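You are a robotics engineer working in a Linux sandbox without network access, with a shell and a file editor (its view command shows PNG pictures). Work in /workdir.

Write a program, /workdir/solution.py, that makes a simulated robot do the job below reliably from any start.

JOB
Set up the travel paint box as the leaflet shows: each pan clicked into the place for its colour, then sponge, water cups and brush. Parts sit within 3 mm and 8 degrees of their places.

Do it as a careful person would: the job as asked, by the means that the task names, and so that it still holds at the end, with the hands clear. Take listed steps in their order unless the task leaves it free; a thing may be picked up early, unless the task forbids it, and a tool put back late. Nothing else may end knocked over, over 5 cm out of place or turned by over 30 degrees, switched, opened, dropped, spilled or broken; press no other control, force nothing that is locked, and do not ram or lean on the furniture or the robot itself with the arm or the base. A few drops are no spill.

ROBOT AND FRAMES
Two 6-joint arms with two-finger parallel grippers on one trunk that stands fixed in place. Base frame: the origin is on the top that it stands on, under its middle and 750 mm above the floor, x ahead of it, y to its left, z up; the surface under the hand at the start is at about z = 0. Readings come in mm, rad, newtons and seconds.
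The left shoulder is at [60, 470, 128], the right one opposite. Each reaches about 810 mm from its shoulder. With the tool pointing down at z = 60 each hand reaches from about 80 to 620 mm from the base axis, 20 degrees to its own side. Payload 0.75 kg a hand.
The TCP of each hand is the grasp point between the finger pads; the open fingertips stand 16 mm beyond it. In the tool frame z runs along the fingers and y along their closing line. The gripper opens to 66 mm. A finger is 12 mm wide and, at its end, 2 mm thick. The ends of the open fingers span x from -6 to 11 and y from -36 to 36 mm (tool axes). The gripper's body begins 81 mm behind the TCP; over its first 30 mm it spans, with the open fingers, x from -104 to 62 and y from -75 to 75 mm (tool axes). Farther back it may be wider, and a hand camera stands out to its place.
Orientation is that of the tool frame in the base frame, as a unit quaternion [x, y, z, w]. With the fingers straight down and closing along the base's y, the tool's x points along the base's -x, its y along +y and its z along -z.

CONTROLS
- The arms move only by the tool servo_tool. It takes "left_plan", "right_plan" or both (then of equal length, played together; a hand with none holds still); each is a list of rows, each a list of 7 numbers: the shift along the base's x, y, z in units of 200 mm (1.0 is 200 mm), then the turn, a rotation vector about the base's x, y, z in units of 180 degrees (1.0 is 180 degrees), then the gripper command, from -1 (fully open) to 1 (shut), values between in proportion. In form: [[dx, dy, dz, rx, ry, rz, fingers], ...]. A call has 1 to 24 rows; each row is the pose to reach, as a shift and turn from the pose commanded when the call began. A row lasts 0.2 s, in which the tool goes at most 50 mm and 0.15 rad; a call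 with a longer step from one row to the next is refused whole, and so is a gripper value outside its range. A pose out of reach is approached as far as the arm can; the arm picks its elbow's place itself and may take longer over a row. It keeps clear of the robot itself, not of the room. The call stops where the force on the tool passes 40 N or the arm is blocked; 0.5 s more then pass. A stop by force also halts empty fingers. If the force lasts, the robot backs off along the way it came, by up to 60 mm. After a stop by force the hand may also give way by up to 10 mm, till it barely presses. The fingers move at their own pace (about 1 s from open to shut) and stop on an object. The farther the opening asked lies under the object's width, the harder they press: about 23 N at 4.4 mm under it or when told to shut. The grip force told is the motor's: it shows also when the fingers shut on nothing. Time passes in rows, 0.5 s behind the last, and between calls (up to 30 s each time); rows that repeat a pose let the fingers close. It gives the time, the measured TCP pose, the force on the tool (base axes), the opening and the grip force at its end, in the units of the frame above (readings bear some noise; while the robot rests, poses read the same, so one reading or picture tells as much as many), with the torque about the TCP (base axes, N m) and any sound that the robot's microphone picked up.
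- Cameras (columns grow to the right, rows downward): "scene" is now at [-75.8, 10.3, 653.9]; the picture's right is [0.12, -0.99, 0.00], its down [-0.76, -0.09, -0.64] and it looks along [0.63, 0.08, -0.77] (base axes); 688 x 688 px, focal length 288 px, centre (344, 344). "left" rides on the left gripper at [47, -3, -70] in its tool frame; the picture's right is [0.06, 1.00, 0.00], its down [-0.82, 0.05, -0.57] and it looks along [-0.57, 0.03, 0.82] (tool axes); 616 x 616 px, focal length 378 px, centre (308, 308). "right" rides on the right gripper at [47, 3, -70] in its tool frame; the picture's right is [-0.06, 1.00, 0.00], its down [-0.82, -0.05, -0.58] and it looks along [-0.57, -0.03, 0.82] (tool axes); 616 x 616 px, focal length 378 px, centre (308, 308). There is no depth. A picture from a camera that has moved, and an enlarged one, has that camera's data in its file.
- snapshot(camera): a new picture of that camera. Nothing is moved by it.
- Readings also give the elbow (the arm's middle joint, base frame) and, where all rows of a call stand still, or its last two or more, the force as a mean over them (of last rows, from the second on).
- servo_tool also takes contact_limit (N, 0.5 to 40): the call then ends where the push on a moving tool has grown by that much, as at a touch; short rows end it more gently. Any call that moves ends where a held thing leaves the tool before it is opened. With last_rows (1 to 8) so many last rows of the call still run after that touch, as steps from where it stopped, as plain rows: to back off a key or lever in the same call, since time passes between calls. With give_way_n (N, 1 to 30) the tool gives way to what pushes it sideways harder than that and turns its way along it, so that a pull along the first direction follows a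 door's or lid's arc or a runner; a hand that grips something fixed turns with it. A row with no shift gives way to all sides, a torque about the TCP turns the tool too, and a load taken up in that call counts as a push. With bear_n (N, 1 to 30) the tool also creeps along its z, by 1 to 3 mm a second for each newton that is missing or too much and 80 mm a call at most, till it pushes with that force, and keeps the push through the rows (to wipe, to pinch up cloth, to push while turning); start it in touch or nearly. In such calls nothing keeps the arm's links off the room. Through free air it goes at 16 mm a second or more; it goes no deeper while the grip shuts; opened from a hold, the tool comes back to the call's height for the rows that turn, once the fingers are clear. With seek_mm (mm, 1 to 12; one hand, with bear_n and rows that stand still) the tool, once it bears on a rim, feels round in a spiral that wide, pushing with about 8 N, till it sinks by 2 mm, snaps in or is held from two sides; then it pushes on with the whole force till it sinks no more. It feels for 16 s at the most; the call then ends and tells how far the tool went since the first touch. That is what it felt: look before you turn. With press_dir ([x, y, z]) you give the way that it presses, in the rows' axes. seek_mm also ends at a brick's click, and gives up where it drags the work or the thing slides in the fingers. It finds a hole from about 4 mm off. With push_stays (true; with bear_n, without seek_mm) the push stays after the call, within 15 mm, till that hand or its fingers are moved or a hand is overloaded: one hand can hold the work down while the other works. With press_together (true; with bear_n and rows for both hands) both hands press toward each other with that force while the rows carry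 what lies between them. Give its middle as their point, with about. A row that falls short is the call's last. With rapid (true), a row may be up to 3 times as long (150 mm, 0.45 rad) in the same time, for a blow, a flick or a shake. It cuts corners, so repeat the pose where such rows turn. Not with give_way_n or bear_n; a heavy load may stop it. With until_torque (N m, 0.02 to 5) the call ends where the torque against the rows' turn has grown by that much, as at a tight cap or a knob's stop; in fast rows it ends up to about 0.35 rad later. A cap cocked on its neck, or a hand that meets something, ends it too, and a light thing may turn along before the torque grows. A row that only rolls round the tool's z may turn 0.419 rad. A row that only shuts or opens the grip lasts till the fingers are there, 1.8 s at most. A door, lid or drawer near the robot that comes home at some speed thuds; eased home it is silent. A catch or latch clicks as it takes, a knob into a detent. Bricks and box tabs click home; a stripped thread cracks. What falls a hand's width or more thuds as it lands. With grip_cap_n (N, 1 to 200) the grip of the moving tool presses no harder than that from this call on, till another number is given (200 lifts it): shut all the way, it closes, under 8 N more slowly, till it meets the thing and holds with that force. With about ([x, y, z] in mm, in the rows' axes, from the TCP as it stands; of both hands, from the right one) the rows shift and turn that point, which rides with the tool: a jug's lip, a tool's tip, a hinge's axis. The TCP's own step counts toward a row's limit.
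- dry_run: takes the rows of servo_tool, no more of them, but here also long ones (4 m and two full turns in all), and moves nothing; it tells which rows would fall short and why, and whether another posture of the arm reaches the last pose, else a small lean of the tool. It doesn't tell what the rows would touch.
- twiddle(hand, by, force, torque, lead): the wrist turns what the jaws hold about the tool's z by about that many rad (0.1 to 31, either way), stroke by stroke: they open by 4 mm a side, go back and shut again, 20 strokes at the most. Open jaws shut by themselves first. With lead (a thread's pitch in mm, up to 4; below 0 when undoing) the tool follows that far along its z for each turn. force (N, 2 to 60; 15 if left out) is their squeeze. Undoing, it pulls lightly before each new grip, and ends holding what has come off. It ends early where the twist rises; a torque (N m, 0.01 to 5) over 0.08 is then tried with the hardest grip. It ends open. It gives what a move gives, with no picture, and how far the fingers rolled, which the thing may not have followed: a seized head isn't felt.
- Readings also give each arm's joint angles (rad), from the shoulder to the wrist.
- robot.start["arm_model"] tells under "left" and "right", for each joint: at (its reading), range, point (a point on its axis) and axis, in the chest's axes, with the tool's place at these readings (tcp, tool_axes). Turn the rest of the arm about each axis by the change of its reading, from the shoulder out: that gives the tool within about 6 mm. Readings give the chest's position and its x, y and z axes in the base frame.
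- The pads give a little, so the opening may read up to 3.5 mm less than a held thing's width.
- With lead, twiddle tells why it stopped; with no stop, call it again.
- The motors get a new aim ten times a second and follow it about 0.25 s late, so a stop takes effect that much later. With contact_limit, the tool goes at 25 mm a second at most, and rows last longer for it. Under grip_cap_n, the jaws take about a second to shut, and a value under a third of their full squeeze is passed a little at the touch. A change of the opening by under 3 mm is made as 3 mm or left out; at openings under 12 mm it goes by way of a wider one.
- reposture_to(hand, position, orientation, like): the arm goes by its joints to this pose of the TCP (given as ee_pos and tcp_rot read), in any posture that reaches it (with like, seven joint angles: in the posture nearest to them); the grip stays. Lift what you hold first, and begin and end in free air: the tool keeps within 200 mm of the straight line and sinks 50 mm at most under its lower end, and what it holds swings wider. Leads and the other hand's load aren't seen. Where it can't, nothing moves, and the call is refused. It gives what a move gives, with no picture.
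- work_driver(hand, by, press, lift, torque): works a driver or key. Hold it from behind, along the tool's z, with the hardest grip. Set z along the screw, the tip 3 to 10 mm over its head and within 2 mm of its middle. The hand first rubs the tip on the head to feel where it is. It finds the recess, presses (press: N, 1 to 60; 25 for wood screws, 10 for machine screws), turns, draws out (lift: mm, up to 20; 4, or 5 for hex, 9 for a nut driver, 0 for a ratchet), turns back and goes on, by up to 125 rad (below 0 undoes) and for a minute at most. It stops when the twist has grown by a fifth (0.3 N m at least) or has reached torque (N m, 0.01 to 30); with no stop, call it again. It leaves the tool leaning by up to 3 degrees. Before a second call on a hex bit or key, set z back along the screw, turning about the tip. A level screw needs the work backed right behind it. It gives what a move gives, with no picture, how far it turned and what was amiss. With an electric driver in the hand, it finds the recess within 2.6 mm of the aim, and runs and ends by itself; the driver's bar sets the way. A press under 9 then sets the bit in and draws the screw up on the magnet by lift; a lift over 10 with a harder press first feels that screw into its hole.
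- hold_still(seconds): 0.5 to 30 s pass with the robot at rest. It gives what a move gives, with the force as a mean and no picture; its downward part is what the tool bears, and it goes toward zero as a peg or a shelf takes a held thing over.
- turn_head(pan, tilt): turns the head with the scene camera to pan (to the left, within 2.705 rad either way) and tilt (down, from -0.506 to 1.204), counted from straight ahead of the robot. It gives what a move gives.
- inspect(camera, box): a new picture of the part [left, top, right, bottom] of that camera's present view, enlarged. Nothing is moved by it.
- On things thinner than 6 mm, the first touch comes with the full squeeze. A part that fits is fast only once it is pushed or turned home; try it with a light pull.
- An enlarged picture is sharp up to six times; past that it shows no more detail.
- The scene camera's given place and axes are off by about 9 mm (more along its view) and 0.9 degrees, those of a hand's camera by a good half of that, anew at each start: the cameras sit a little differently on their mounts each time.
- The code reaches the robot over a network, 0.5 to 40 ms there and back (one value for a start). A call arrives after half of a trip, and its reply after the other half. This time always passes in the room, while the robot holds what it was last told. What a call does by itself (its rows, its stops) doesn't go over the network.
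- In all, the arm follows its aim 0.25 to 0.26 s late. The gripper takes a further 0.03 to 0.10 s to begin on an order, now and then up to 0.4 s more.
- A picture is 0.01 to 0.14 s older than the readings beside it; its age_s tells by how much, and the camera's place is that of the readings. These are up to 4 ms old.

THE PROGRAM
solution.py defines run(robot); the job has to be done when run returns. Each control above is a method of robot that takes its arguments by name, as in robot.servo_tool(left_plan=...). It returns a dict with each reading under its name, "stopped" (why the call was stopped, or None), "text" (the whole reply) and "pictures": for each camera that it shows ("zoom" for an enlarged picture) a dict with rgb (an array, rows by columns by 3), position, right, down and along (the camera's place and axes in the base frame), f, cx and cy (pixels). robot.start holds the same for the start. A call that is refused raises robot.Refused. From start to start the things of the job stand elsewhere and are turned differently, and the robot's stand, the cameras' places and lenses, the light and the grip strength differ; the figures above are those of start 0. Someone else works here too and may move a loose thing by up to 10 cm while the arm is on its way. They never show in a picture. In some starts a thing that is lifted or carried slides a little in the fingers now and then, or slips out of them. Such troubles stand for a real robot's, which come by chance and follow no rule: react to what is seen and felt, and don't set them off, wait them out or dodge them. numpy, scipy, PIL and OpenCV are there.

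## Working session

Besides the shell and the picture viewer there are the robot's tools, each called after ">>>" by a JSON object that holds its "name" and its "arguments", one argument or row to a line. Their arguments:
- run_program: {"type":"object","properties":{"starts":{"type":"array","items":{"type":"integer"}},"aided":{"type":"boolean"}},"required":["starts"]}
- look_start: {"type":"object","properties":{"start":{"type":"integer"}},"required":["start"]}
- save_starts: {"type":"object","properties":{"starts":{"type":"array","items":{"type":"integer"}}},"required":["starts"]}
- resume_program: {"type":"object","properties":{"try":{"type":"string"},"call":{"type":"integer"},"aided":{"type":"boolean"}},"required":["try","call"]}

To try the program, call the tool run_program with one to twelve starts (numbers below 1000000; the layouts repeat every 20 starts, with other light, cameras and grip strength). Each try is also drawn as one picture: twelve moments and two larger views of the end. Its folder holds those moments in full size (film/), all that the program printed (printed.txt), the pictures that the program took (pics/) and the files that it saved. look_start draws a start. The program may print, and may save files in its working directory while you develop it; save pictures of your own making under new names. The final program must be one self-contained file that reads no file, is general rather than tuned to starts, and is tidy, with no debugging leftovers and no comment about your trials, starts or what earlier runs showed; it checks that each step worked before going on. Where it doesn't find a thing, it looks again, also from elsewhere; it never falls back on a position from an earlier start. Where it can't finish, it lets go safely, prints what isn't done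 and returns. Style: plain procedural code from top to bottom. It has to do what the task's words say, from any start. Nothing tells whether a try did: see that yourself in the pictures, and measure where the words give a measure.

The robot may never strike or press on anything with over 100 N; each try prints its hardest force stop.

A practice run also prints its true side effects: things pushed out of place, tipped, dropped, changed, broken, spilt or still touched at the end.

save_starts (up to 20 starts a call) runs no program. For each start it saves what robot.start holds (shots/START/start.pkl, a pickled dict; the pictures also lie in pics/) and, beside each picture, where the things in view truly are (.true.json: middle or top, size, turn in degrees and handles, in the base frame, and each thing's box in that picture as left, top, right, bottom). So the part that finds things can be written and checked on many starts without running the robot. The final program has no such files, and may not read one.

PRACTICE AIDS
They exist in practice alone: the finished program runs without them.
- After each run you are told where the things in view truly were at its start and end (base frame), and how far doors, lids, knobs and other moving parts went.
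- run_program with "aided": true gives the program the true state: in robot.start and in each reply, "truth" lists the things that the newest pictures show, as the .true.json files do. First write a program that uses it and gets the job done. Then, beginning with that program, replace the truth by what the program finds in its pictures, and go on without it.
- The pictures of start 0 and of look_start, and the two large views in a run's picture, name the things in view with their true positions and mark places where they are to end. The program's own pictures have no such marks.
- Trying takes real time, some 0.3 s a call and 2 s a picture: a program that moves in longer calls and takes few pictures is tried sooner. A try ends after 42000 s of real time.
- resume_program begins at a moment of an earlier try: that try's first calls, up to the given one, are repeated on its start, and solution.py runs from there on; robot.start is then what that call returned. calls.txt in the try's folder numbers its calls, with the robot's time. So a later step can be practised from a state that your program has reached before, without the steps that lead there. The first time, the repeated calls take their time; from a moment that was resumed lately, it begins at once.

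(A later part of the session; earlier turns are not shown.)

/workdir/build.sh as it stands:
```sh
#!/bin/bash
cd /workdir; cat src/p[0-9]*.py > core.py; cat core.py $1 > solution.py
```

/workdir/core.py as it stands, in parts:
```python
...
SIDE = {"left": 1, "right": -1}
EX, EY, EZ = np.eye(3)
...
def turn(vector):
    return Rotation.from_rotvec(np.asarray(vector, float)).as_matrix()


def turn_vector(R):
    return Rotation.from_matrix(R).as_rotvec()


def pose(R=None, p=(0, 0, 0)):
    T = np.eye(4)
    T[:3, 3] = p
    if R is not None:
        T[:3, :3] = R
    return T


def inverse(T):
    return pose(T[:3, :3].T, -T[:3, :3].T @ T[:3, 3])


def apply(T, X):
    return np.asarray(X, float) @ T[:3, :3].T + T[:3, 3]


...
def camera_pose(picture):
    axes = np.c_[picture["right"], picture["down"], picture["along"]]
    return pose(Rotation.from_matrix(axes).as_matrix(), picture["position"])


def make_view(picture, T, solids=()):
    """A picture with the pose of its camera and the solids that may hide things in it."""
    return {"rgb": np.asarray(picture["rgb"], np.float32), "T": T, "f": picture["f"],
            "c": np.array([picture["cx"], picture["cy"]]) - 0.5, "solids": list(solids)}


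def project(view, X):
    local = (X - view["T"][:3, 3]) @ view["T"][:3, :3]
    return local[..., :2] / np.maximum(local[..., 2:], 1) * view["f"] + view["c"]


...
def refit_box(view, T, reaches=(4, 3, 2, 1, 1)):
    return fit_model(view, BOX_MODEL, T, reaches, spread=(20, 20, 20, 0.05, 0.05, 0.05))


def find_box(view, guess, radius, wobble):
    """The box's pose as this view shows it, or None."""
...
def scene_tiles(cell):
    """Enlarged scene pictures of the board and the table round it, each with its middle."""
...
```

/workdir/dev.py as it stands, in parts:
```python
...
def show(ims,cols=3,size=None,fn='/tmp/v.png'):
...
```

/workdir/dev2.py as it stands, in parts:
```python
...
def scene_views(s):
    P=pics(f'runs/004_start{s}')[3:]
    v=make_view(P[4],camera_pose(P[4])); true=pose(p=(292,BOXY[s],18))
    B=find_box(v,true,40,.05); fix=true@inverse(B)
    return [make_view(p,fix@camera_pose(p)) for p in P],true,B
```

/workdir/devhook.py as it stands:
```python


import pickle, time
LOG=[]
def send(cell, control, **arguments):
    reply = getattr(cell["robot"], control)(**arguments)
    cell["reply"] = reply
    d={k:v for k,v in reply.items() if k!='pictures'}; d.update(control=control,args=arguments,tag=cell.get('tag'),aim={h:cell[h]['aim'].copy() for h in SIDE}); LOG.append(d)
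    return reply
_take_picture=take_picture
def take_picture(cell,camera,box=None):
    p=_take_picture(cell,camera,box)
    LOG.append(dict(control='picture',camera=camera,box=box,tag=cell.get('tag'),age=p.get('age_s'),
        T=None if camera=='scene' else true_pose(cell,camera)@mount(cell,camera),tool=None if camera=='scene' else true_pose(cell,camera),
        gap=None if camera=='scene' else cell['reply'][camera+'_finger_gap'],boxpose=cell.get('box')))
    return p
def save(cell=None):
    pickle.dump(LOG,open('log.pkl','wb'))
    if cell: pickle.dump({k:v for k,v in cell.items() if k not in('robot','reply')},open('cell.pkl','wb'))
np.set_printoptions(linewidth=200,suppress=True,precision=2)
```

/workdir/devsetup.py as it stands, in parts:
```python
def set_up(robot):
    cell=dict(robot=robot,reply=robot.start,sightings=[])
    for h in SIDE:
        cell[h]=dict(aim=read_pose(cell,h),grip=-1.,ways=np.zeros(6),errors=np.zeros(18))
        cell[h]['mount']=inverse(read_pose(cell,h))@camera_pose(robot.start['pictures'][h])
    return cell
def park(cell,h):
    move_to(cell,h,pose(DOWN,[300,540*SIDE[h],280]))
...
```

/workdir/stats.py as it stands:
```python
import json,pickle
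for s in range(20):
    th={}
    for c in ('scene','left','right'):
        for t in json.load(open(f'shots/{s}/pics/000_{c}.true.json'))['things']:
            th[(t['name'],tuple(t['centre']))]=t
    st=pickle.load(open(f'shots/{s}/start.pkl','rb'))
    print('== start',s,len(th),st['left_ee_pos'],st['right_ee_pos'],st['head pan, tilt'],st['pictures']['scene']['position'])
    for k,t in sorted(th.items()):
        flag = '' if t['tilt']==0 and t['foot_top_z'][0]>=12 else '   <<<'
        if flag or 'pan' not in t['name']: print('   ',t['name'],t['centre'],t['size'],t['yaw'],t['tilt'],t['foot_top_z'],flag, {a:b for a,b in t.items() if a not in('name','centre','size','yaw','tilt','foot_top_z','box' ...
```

```bash
cd /workdir && cat > /tmp/a.py <<'E'
from dev2 import *
ims=[]
for s in (0,8):
    V,B,B0=scene_views(s)
    ims+= [np.uint8(V[0]['rgb']),np.uint8(V[2]['rgb'])]
show(ims,2,688)
E
PYTHONPATH=. python3 /tmp/a.py; python3 stats.py | grep -v "paint box\|lid\|leaflet" | grep "==\|<<<\|brush" | cut -c1-130
```

```text
== start 0 16 [347.7, 69.7, 220.7] [305.0, -180.5, 255.8] [0.12, 0.878] [-75.8  10.3 653.9]
    black full pan [249.0, -230.0, 13.0] [19.0, 30.0, 12.0] 0.0 34 [0.0, 26.0]    <<< 
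    blue full pan [180.0, 72.0, 13.0] [19.0, 30.0, 12.0] -122.0 27 [0.0, 27.0]    <<< 
    orange full pan [365.0, -231.0, 13.0] [19.0, 30.0, 12.0] 178.0 32 [0.0, 26.0]    <<< 
    red full pan [197.0, 406.0, 15.0] [19.0, 30.0, 12.0] -22.0 39 [0.0, 31.0]    <<< 
    short travel brush [466.0, -122.0, 28.0] [142.0, 9.0, 9.0] -90.0 9 [23.0, 33.0]    <<< 
    yellow full pan [156.0, 171.0, 6.0] [19.0, 30.0, 12.0] -30.0 180 [0.0, 12.0]    <<< 
== start 1 16 [336.9, 110.1, 221.4] [328.4, -131.5, 222.1] [0.298, 1.03] [-88.9  21.9 641.8]
    firm sponge block [180.0, 164.0, 19.0] [16.0, 76.0, 20.0] 136.0 18 [0.0, 38.0]    <<< 
    grey full pan [287.0, 464.0, 12.0] [19.0, 30.0, 12.0] -1.0 27 [0.0, 24.0]    <<< 
    pink full pan [166.0, 367.0, 10.0] [19.0, 30.0, 12.0] -33.0 90 [0.0, 19.0]    <<< 
    red full pan [370.0, 462.0, 6.0] [19.0, 30.0, 12.0] 96.0 0 [0.0, 12.0]    <<< 
    short travel brush [466.0, -72.0, 28.0] [142.0, 9.0, 9.0] -90.0 9 [23.0, 33.0]    <<< 
    small water cup [175.0, -149.0, 20.0] [34.0, 34.0, 29.0] 74.0 27 [-2.0, 43.0]    <<< 
== start 2 16 [337.8, 108.0, 259.4] [317.6, -156.7, 222.4] [0.176, 0.948] [-80.9  14.  648.1]
    black full pan [175.0, -53.0, 10.0] [19.0, 30.0, 12.0] 145.0 90 [0.0, 19.0]    <<< 
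    short travel brush [466.0, -122.0, 28.0] [142.0, 9.0, 9.0] -90.0 9 [23.0, 33.0]    <<< 
== start 3 16 [325.0, 140.9, 222.4] [266.0, -116.2, 278.1] [0.208, 1.012] [-86.   15.6 643. ]
    grey full pan [208.0, 406.0, 16.0] [19.0, 30.0, 12.0] 23.0 40 [0.0, 31.0]    <<< 
    purple full pan [171.0, 21.0, 10.0] [19.0, 30.0, 12.0] 76.0 90 [0.0, 19.0]    <<< 
    red full pan [340.0, 413.0, 6.0] [19.0, 30.0, 12.0] 79.0 0 [0.0, 12.0]    <<< 
    short travel brush [466.0, -122.0, 28.0] [142.0, 9.0, 9.0] -90.0 9 [23.0, 33.0]    <<< 
    small water cup [157.0, -140.0, 17.0] [34.0, 34.0, 29.0] 88.0 90 [-7.0, 41.0]    <<< 
== start 4 16 [336.9, 109.1, 221.5] [305.6, -178.6, 276.2] [0.176, 1.026] [-86.5  13.1 642.1]
    black full pan [208.0, -239.0, 6.0] [19.0, 30.0, 12.0] 14.0 0 [0.0, 12.0]    <<< 
    blue full pan [425.0, 419.0, 10.0] [19.0, 30.0, 12.0] 126.0 90 [0.0, 19.0]    <<< 
    green full pan [177.0, -91.0, 12.0] [19.0, 30.0, 12.0] -122.0 24 [0.0, 25.0]    <<< 
    grey full pan [171.0, 108.0, 10.0] [19.0, 30.0, 12.0] 0.0 90 [0.0, 19.0]    <<< 
    orange full pan [167.0, -50.0, 10.0] [19.0, 30.0, 12.0] -167.0 90 [0.0, 19.0]    <<< 
    short travel brush [466.0, -122.0, 28.0] [142.0, 9.0, 9.0] -90.0 9 [23.0, 33.0]    <<< 
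    teal full pan [433.0, -241.0, 6.0] [19.0, 30.0, 12.0] -178.0 0 [0.0, 12.0]    <<< 
== start 5 16 [349.9, 57.7, 220.6] [364.7, -204.5, 222.4] [0.101, 0.92] [-78.2   8.2 650.3]
    black full pan [292.0, -227.0, 15.0] [19.0, 30.0, 12.0] -26.0 36 [0.0, 30.0]    <<< 
    brown full pan [181.0, 385.0, 6.0] [19.0, 30.0, 12.0] -179.0 0 [0.0, 12.0]    <<< 
    grey full pan [177.0, 208.0, 12.0] [19.0, 30.0, 12.0] 124.0 24 [0.0, 25.0]    <<< 
    orange full pan [420.0, -233.0, 6.0] [19.0, 30.0, 12.0] -101.0 0 [0.0, 12.0]    <<< 
    pink full pan [178.0, 105.0, 12.0] [19.0, 30.0, 12.0] -90.0 28 [0.0, 24.0]    <<< 
    short travel brush [466.0, -122.0, 28.0] [142.0, 9.0, 9.0] -90.0 9 [23.0, 33.0]    <<< 
== start 6 16 [331.4, 125.6, 221.1] [317.2, -156.7, 221.7] [0.096, 0.883] [-75.8   8.1 653.5]
    green full pan [338.0, -234.0, 12.0] [19.0, 30.0, 12.0] -3.0 28 [0.0, 25.0]    <<< 
    pink full pan [179.0, 120.0, 10.0] [19.0, 30.0, 12.0] -167.0 90 [0.0, 19.0]    <<< 
    red full pan [389.0, 422.0, 10.0] [19.0, 30.0, 12.0] 141.0 90 [0.0, 19.0]    <<< 
    short travel brush [466.0, -122.0, 28.0] [142.0, 9.0, 9.0] -90.0 9 [23.0, 33.0]    <<< 
== start 7 16 [316.0, 161.5, 291.3] [332.5, -121.4, 221.7] [0.227, 1.021] [-86.8  16.8 642.5]
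    green full pan [410.0, -240.0, 10.0] [19.0, 30.0, 12.0] -149.0 90 [0.0, 19.0]    <<< 
    pink full pan [174.0, 229.0, 10.0] [19.0, 30.0, 12.0] -47.0 90 [0.0, 19.0]    <<< 
    purple full pan [179.0, 159.0, 12.0] [19.0, 30.0, 12.0] 91.0 29 [0.0, 25.0]    <<< 
    short travel brush [466.0, -122.0, 28.0] [142.0, 9.0, 9.0] -90.0 9 [23.0, 33.0]    <<< 
    teal full pan [174.0, -11.0, 6.0] [19.0, 30.0, 12.0] 6.0 0 [0.0, 12.0]    <<< 
    yellow full pan [246.0, 413.0, 6.0] [19.0, 30.0, 12.0] 92.0 0 [0.0, 12.0]    <<< 
== start 8 16 [395.7, 469.5, 203.8] [291.5, -364.3, 342.4] [0.01, 0.942] [-79.4   0.8 648.5]
    firm sponge block [169.0, 204.0, 8.0] [16.0, 76.0, 20.0] -167.0 90 [0.0, 16.0]    <<< 
    orange full pan [379.0, -328.0, 14.0] [19.0, 30.0, 12.0] -180.0 37 [0.0, 27.0]    <<< 
    pink full pan [181.0, 315.0, 6.0] [19.0, 30.0, 12.0] 148.0 0 [0.0, 12.0]    <<< 
    short travel brush [467.0, -222.0, 28.0] [142.0, 9.0, 9.0] -90.0 9 [23.0, 33.0]    <<< 
    teal full pan [183.0, -330.0, 6.0] [19.0, 30.0, 12.0] -135.0 0 [0.0, 12.0]    <<< 
== start 9 16 [348.1, 65.4, 220.9] [349.1, -315.9, 275.2] [0.051, 1.093] [-90.6   3.5 637.3]
    red full pan [173.0, 297.0, 10.0] [19.0, 30.0, 12.0] 175.0 90 [0.0, 19.0]    <<< 
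    short travel brush [466.0, -222.0, 28.0] [142.0, 9.0, 9.0] -90.0 9 [23.0, 33.0]    <<< 
== start 10 16 [341.0, 98.2, 221.3] [301.1, -186.9, 273.6] [0.143, 1.084] [-90.5  10.  637.8]
    orange full pan [394.0, -243.0, 10.0] [19.0, 30.0, 12.0] 86.0 90 [0.0, 19.0]    <<< 
    short travel brush [466.0, -122.0, 28.0] [142.0, 9.0, 9.0] -90.0 9 [23.0, 33.0]    <<< 
    white full pan [186.0, 37.0, 15.0] [19.0, 30.0, 12.0] 56.0 39 [0.0, 31.0]    <<< 
== start 11 16 [344.6, 83.6, 220.5] [336.0, -250.2, 275.0] [0.202, 0.962] [-82.3  16.  647. ]
    black full pan [433.0, -232.0, 12.0] [19.0, 30.0, 12.0] 0.0 29 [0.0, 25.0]    <<< 
    brown full pan [410.0, 412.0, 6.0] [19.0, 30.0, 12.0] 80.0 0 [0.0, 12.0]    <<< 
    pink full pan [170.0, 374.0, 10.0] [19.0, 30.0, 12.0] 32.0 90 [0.0, 19.0]    <<< 
    short travel brush [466.0, -122.0, 28.0] [142.0, 9.0, 9.0] -90.0 9 [23.0, 33.0]    <<< 
== start 12 16 [281.9, 69.9, 268.7] [301.3, -185.1, 265.0] [0.026, 0.983] [-82.2   1.9 645.3]
    firm sponge block [206.0, 315.0, 19.0] [16.0, 76.0, 20.0] 165.0 14 [0.0, 38.0]    <<< 
    purple full pan [181.0, 55.0, 13.0] [19.0, 30.0, 12.0] 88.0 33 [0.0, 26.0]    <<< 
    red full pan [280.0, 319.0, 10.0] [19.0, 30.0, 12.0] 130.0 90 [0.0, 19.0]    <<< 
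    short travel brush [467.0, -222.0, 28.0] [142.0, 9.0, 9.0] -90.0 9 [23.0, 33.0]    <<< 
    small water cup [414.0, -336.0, 20.0] [34.0, 34.0, 29.0] 65.0 29 [-3.0, 44.0]    <<< 
    teal full pan [208.0, -345.0, 10.0] [19.0, 30.0, 12.0] 104.0 90 [0.0, 19.0]    <<< 
== start 13 16 [328.5, 133.2, 245.8] [362.9, -208.5, 221.9] [0.188, 0.949] [-81.3  15.  647.9]
    black full pan [173.0, -204.0, 10.0] [19.0, 30.0, 12.0] 32.0 90 [0.0, 19.0]    <<< 
    orange full pan [229.0, -235.0, 6.0] [19.0, 30.0, 12.0] -98.0 0 [0.0, 12.0]    <<< 
    purple full pan [177.0, 165.0, 10.0] [19.0, 30.0, 12.0] -146.0 90 [0.0, 19.0]    <<< 
    red full pan [333.0, 411.0, 13.0] [19.0, 30.0, 12.0] 49.0 29 [0.0, 26.0]    <<< 
    short travel brush [466.0, -122.0, 28.0] [142.0, 9.0, 9.0] -90.0 9 [23.0, 33.0]    <<< 
    small water cup [327.0, -234.0, 21.0] [34.0, 34.0, 29.0] -165.0 31 [-3.0, 44.0]    <<< 
== start 14 16 [395.1, 470.6, 204.2] [369.7, -425.5, 306.8] [0.002, 0.965] [-8.100e+01  2.000e-01  6.468e+02]
    blue full pan [170.0, 77.0, 6.0] [19.0, 30.0, 12.0] -64.0 0 [0.0, 12.0]    <<< 
    firm sponge block [174.0, 301.0, 8.0] [16.0, 76.0, 20.0] 156.0 90 [0.0, 16.0]    <<< 
    short travel brush [467.0, -222.0, 28.0] [142.0, 9.0, 9.0] -90.0 9 [23.0, 33.0]    <<< 
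    teal full pan [181.0, -177.0, 13.0] [19.0, 30.0, 12.0] 111.0 29 [0.0, 27.0]    <<< 
== start 15 16 [343.6, 88.3, 221.2] [326.1, -138.8, 275.1] [-0.003, 1.14] [-9.360e+01 -3.000e-01  6.326e+02]
    black full pan [187.0, -26.0, 16.0] [19.0, 30.0, 12.0] 68.0 44 [0.0, 33.0]    <<< 
    pink full pan [182.0, 21.0, 13.0] [19.0, 30.0, 12.0] -88.0 35 [0.0, 27.0]    <<< 
    short travel brush [466.0, -122.0, 28.0] [142.0, 9.0, 9.0] -90.0 9 [23.0, 33.0]    <<< 
== start 16 16 [289.9, 0.9, 220.4] [309.1, -282.1, 273.3] [-0.099, 1.089] [-90.6  -6.9 637.5]
    firm sponge block [333.0, 307.0, 20.0] [16.0, 76.0, 20.0] -125.0 25 [0.0, 41.0]    <<< 
    orange full pan [396.0, -325.0, 16.0] [19.0, 30.0, 12.0] 27.0 41 [0.0, 32.0]    <<< 
    short travel brush [466.0, -222.0, 28.0] [142.0, 9.0, 9.0] -90.0 9 [23.0, 33.0]    <<< 
    small water cup [152.0, -152.0, 17.0] [34.0, 34.0, 29.0] -85.0 90 [-7.0, 41.0]    <<< 
== start 17 16 [323.0, 145.2, 221.7] [368.2, -199.1, 222.5] [0.086, 0.939] [-79.5   6.9 648.8]
    blue full pan [411.0, 406.0, 15.0] [19.0, 30.0, 12.0] -41.0 40 [0.0, 31.0]    <<< 
    green full pan [184.0, 91.0, 14.0] [19.0, 30.0, 12.0] -89.0 39 [0.0, 28.0]    <<< 
    grey full pan [179.0, 177.0, 13.0] [19.0, 30.0, 12.0] -114.0 26 [0.0, 26.0]    <<< 
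    short travel brush [466.0, -122.0, 28.0] [142.0, 9.0, 9.0] -90.0 9 [23.0, 33.0]    <<< 
    yellow full pan [170.0, 276.0, 10.0] [19.0, 30.0, 12.0] -150.0 90 [0.0, 19.0]    <<< 
== start 18 16 [337.3, 110.1, 257.8] [275.3, -91.1, 271.1] [0.148, 0.883] [-76.3  12.5 653.5]
    black full pan [196.0, -235.0, 10.0] [19.0, 30.0, 12.0] 74.0 90 [0.0, 19.0]    <<< 
    brown full pan [185.0, 292.0, 15.0] [19.0, 30.0, 12.0] 72.0 38 [0.0, 30.0]    <<< 
    green full pan [162.0, 72.0, 6.0] [19.0, 30.0, 12.0] 5.0 180 [0.0, 12.0]    <<< 
    short travel brush [466.0, -122.0, 28.0] [142.0, 9.0, 9.0] -90.0 9 [23.0, 33.0]    <<< 
    white full pan [169.0, -17.0, 10.0] [19.0, 30.0, 12.0] 17.0 90 [0.0, 19.0]    <<< 
== start 19 16 [344.1, 85.7, 257.0] [309.8, -171.1, 265.6] [0.171, 1.031] [-86.9  12.6 641.7]
    black full pan [226.0, -240.0, 10.0] [19.0, 30.0, 12.0] -87.0 90 [0.0, 19.0]    <<< 
    blue full pan [183.0, 123.0, 13.0] [19.0, 30.0, 12.0] 90.0 36 [0.0, 27.0]    <<< 
    brown full pan [177.0, 338.0, 10.0] [19.0, 30.0, 12.0] -176.0 90 [0.0, 19.0]    <<< 
    firm sponge block [243.0, 423.0, 8.0] [16.0, 76.0, 20.0] 145.0 90 [0.0, 16.0]    <<< 
    green full pan [296.0, -235.0, 12.0] [19.0, 30.0, 12.0] -8.0 27 [0.0, 24.0]    <<< 
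    purple full pan [176.0, 1.0, 6.0] [19.0, 30.0, 12.0] -90.0 0 [0.0, 12.0]    <<< 
    short travel brush [466.0, -122.0, 28.0] [142.0, 9.0, 9.0] -90.0 9 [23.0, 33.0]    <<< 
    small water cup [157.0, -90.0, 17.0] [34.0, 34.0, 29.0] -87.0 90 [-4.0, 39.0]    <<< 
    teal full pan [358.0, -245.0, 10.0] [19.0, 30.0, 12.0] 113.0 90 [0.0, 19.0]    <<< 
    yellow full pan [180.0, 244.0, 13.0] [19.0, 30.0, 12.0] 136.0 29 [0.0, 27.0]    <<< Traceback (most recent call last):
  File "/tmp/a.py", line 1, in <module>
    from dev2 import *
  File "/workdir/dev2.py", line 1, in <module>
    from dev import loadpic,pics,show,glob,pickle,json,os
  File "/workdir/dev.py", line 1, in <module>
    import numpy as np, cv2, json, glob, pickle, os
ModuleNotFoundError: No module named 'cv2'
```

View /tmp/v.png

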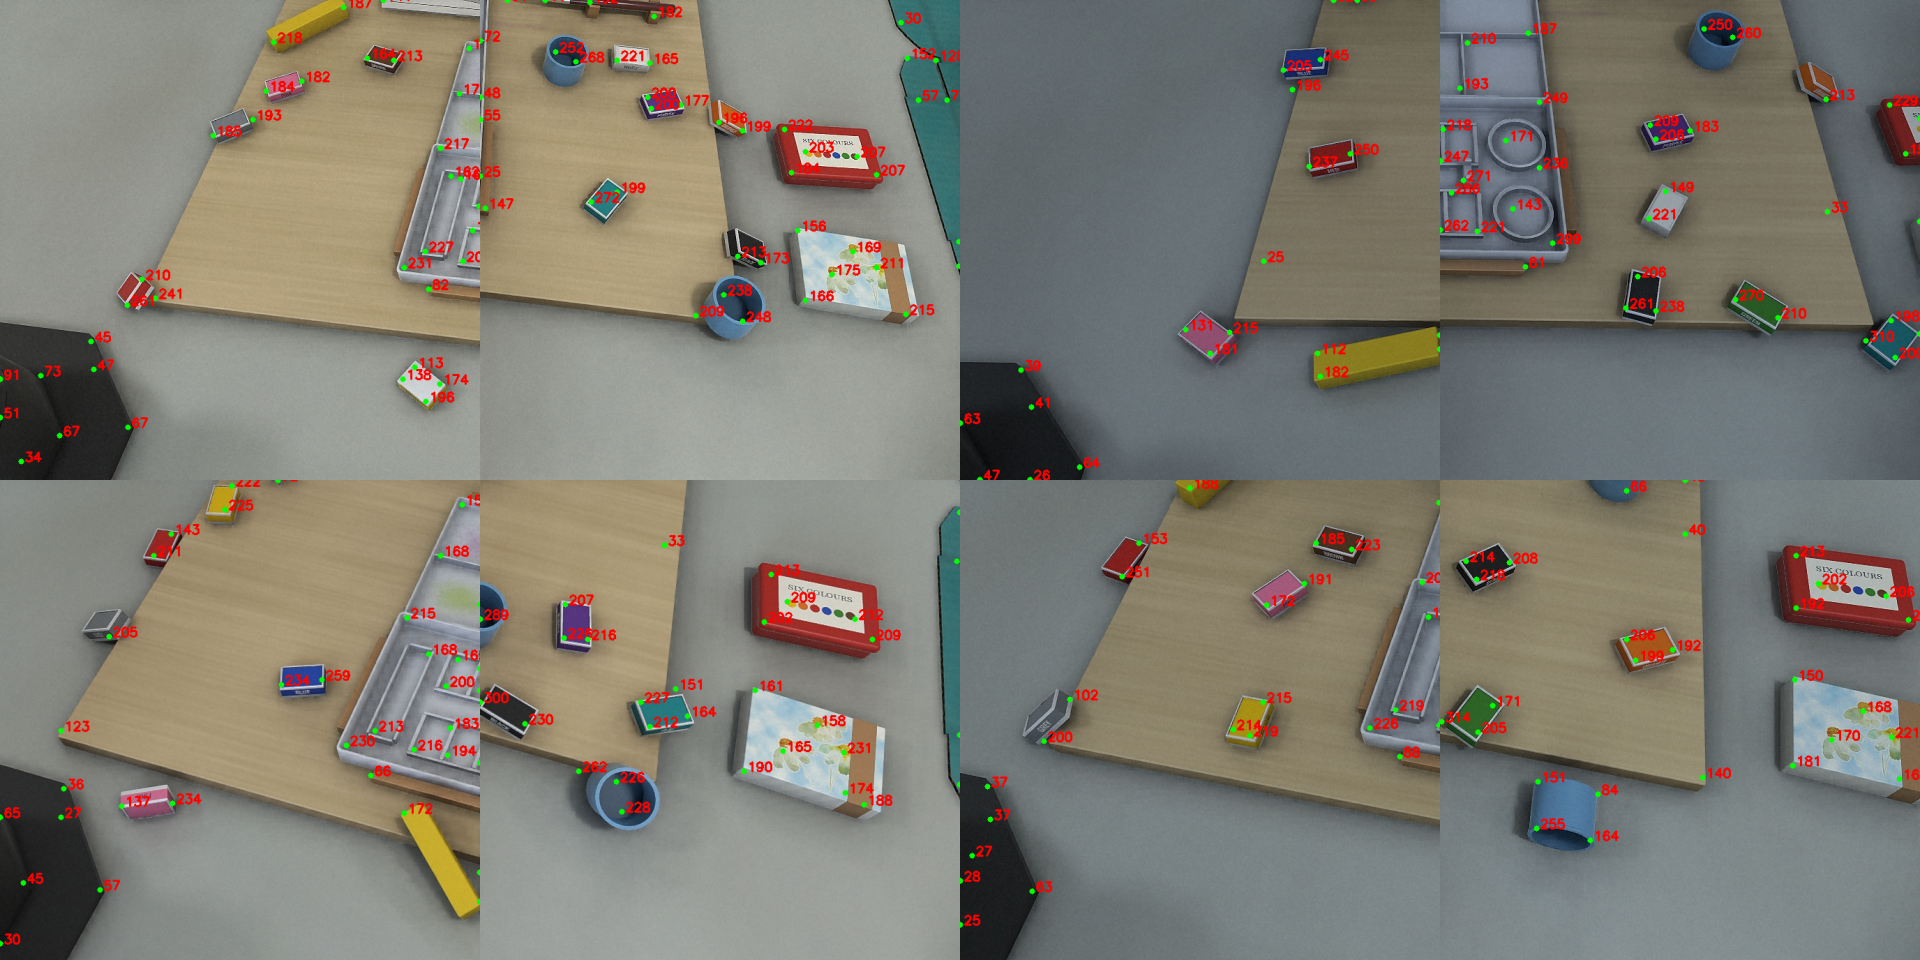

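```bash
cd /workdir && echo $PYTHONPATH; cp /tmp/a.py tmp_a.py; python3 tmp_a.py; ls runs; python3 - <<'E'
import json
print(json.load(open('/workdir/shots/0/pics/000_scene.true.json')).keys())
for t in json.load(open('/workdir/shots/0/pics/000_scene.true.json'))['things']: print(t)
E
```

```text
002_start1
003_start0
004_start0
004_start1
004_start3
004_start8
005_start0
006_start0
007_start0
007_start19
008_start2
008_start9
009_start2
009_start9
010_start9
011_start2
012_start2
dict_keys(['time_s', 'things'])
{'name': 'firm sponge block', 'centre': [478.0, 361.0, 23.0], 'size': [16.0, 76.0, 20.0], 'yaw': -134.0, 'tilt': 0, 'foot_top_z': [13.0, 33.0], 'box': [240, 324, 266, 342]}
{'name': 'small water cup', 'centre': [397.0, -95.0, 27.0], 'size': [34.0, 34.0, 29.0], 'yaw': -90.0, 'tilt': 0, 'foot_top_z': [13.0, 42.0], 'box': [398, 360, 412, 376]}
{'name': 'small water cup', 'centre': [196.0, -210.0, 27.0], 'size': [34.0, 34.0, 29.0], 'yaw': 40.0, 'tilt': 0, 'foot_top_z': [13.0, 42.0], 'box': [448, 435, 467, 455]}
{'name': 'short travel brush', 'centre': [466.0, -122.0, 28.0], 'size': [142.0, 9.0, 9.0], 'yaw': -90.0, 'tilt': 9, 'foot_top_z': [23.0, 33.0], 'box': [390, 347, 439, 353]}
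{'name': 'white full pan', 'centre': [413.0, -153.0, 19.0], 'size': [19.0, 30.0, 12.0], 'yaw': 179.0, 'tilt': 0, 'foot_top_z': [13.0, 25.0], 'box': [419, 363, 431, 372]}
{'name': 'yellow full pan', 'centre': [156.0, 171.0, 6.0], 'size': [19.0, 30.0, 12.0], 'yaw': -30.0, 'tilt': 180, 'foot_top_z': [0.0, 12.0], 'box': [281, 438, 297, 453]}
{'name': 'orange full pan', 'centre': [365.0, -231.0, 13.0], 'size': [19.0, 30.0, 12.0], 'yaw': 178.0, 'tilt': 32, 'foot_top_z': [0.0, 26.0], 'box': [449, 380, 461, 392]}
{'name': 'red full pan', 'centre': [197.0, 406.0, 15.0], 'size': [19.0, 30.0, 12.0], 'yaw': -22.0, 'tilt': 39, 'foot_top_z': [0.0, 31.0], 'box': [193, 410, 205, 422]}
{'name': 'pink full pan', 'centre': [403.0, 359.0, 19.0], 'size': [19.0, 30.0, 12.0], 'yaw': 30.0, 'tilt': 0, 'foot_top_z': [13.0, 25.0], 'box': [240, 347, 252, 357]}
{'name': 'purple full pan', 'centre': [368.0, -176.0, 19.0], 'size': [19.0, 30.0, 12.0], 'yaw': 17.0, 'tilt': 0, 'foot_top_z': [13.0, 25.0], 'box': [428, 377, 442, 387]}
{'name': 'blue full pan', 'centre': [180.0, 72.0, 13.0], 'size': [19.0, 30.0, 12.0], 'yaw': -122.0, 'tilt': 27, 'foot_top_z': [0.0, 27.0], 'box': [325, 432, 340, 447]}
{'name': 'teal full pan', 'centre': [273.0, -126.0, 19.0], 'size': [19.0, 30.0, 12.0], 'yaw': -126.0, 'tilt': 0, 'foot_top_z': [13.0, 25.0], 'box': [410, 405, 424, 419]}
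{'name': 'green full pan', 'centre': [199.0, 2.0, 19.0], 'size': [19.0, 30.0, 12.0], 'yaw': 93.0, 'tilt': 0, 'foot_top_z': [13.0, 25.0], 'box': [359, 427, 368, 442]}
{'name': 'brown full pan', 'centre': [446.0, 279.0, 19.0], 'size': [19.0, 30.0, 12.0], 'yaw': -13.0, 'tilt': 0, 'foot_top_z': [13.0, 25.0], 'box': [271, 339, 283, 348]}
{'name': 'grey full pan', 'centre': [355.0, 390.0, 19.0], 'size': [19.0, 30.0, 12.0], 'yaw': 37.0, 'tilt': 0, 'foot_top_z': [13.0, 25.0], 'box': [223, 359, 236, 370]}
{'name': 'black full pan', 'centre': [249.0, -230.0, 13.0], 'size': [19.0, 30.0, 12.0], 'yaw': 0.0, 'tilt': 34, 'foot_top_z': [0.0, 26.0], 'box': [454, 420, 468, 433]}
```

View /tmp/v.png

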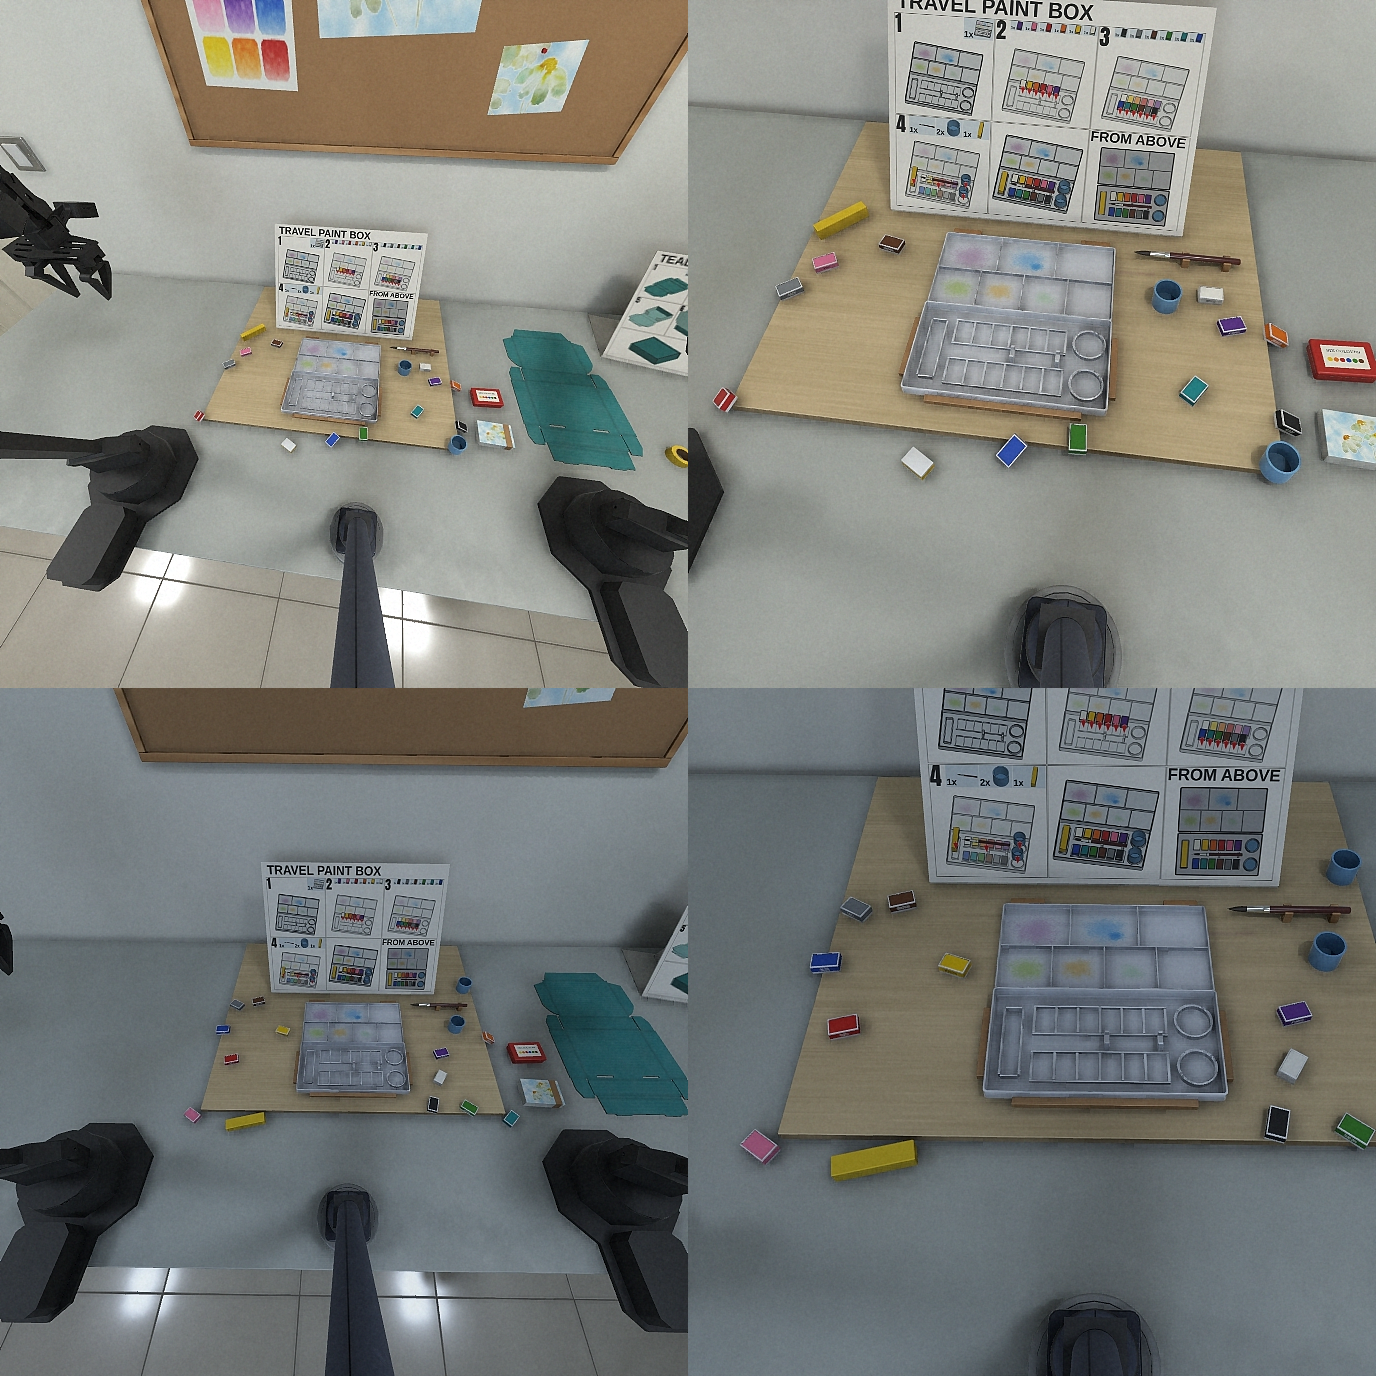

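```bash
cd /workdir && cat > exp_gather.py <<'E'
def run(robot):
    cell=set_up(robot)
    for h in SIDE: park(cell,h)
    p=take_picture(cell,'scene'); full=make_view(p,camera_pose(p))
    u=project(full,np.array([292,60,18.])); p=take_picture(cell,'scene',np.r_[u-110,u+110]); v=make_view(p,camera_pose(p))
    B=find_box(v,pose(p=(292,60,18)),130,.1)
    cell['box']=pose(turn(turn_vector(B[:3,:3])[2]*EZ),np.r_[B[:2,3],18])
    u=project(full,B[:3,3]+(40,0,0)); p=take_picture(cell,'scene',np.r_[u-62,u+62]); v=make_view(p,camera_pose(p))
    B,q,L=refit_box(v,B)
    cell['scene']=dict(full,T=cell['box']@inverse(B)@full['T'])
    scene_tiles(cell)
    u=project(cell['scene'],apply(cell['box'],(265,-135,60))); take_picture(cell,'scene',np.r_[u-30,u+30])
    pickle.dump(dict(box=cell['box'],T=cell['scene']['T'],truth=robot.start['truth'],q=q),open('g.pkl','wb'))
E
./build.sh "devhook.py devsetup.py exp_gather.py"
```

```text
(no output)
```

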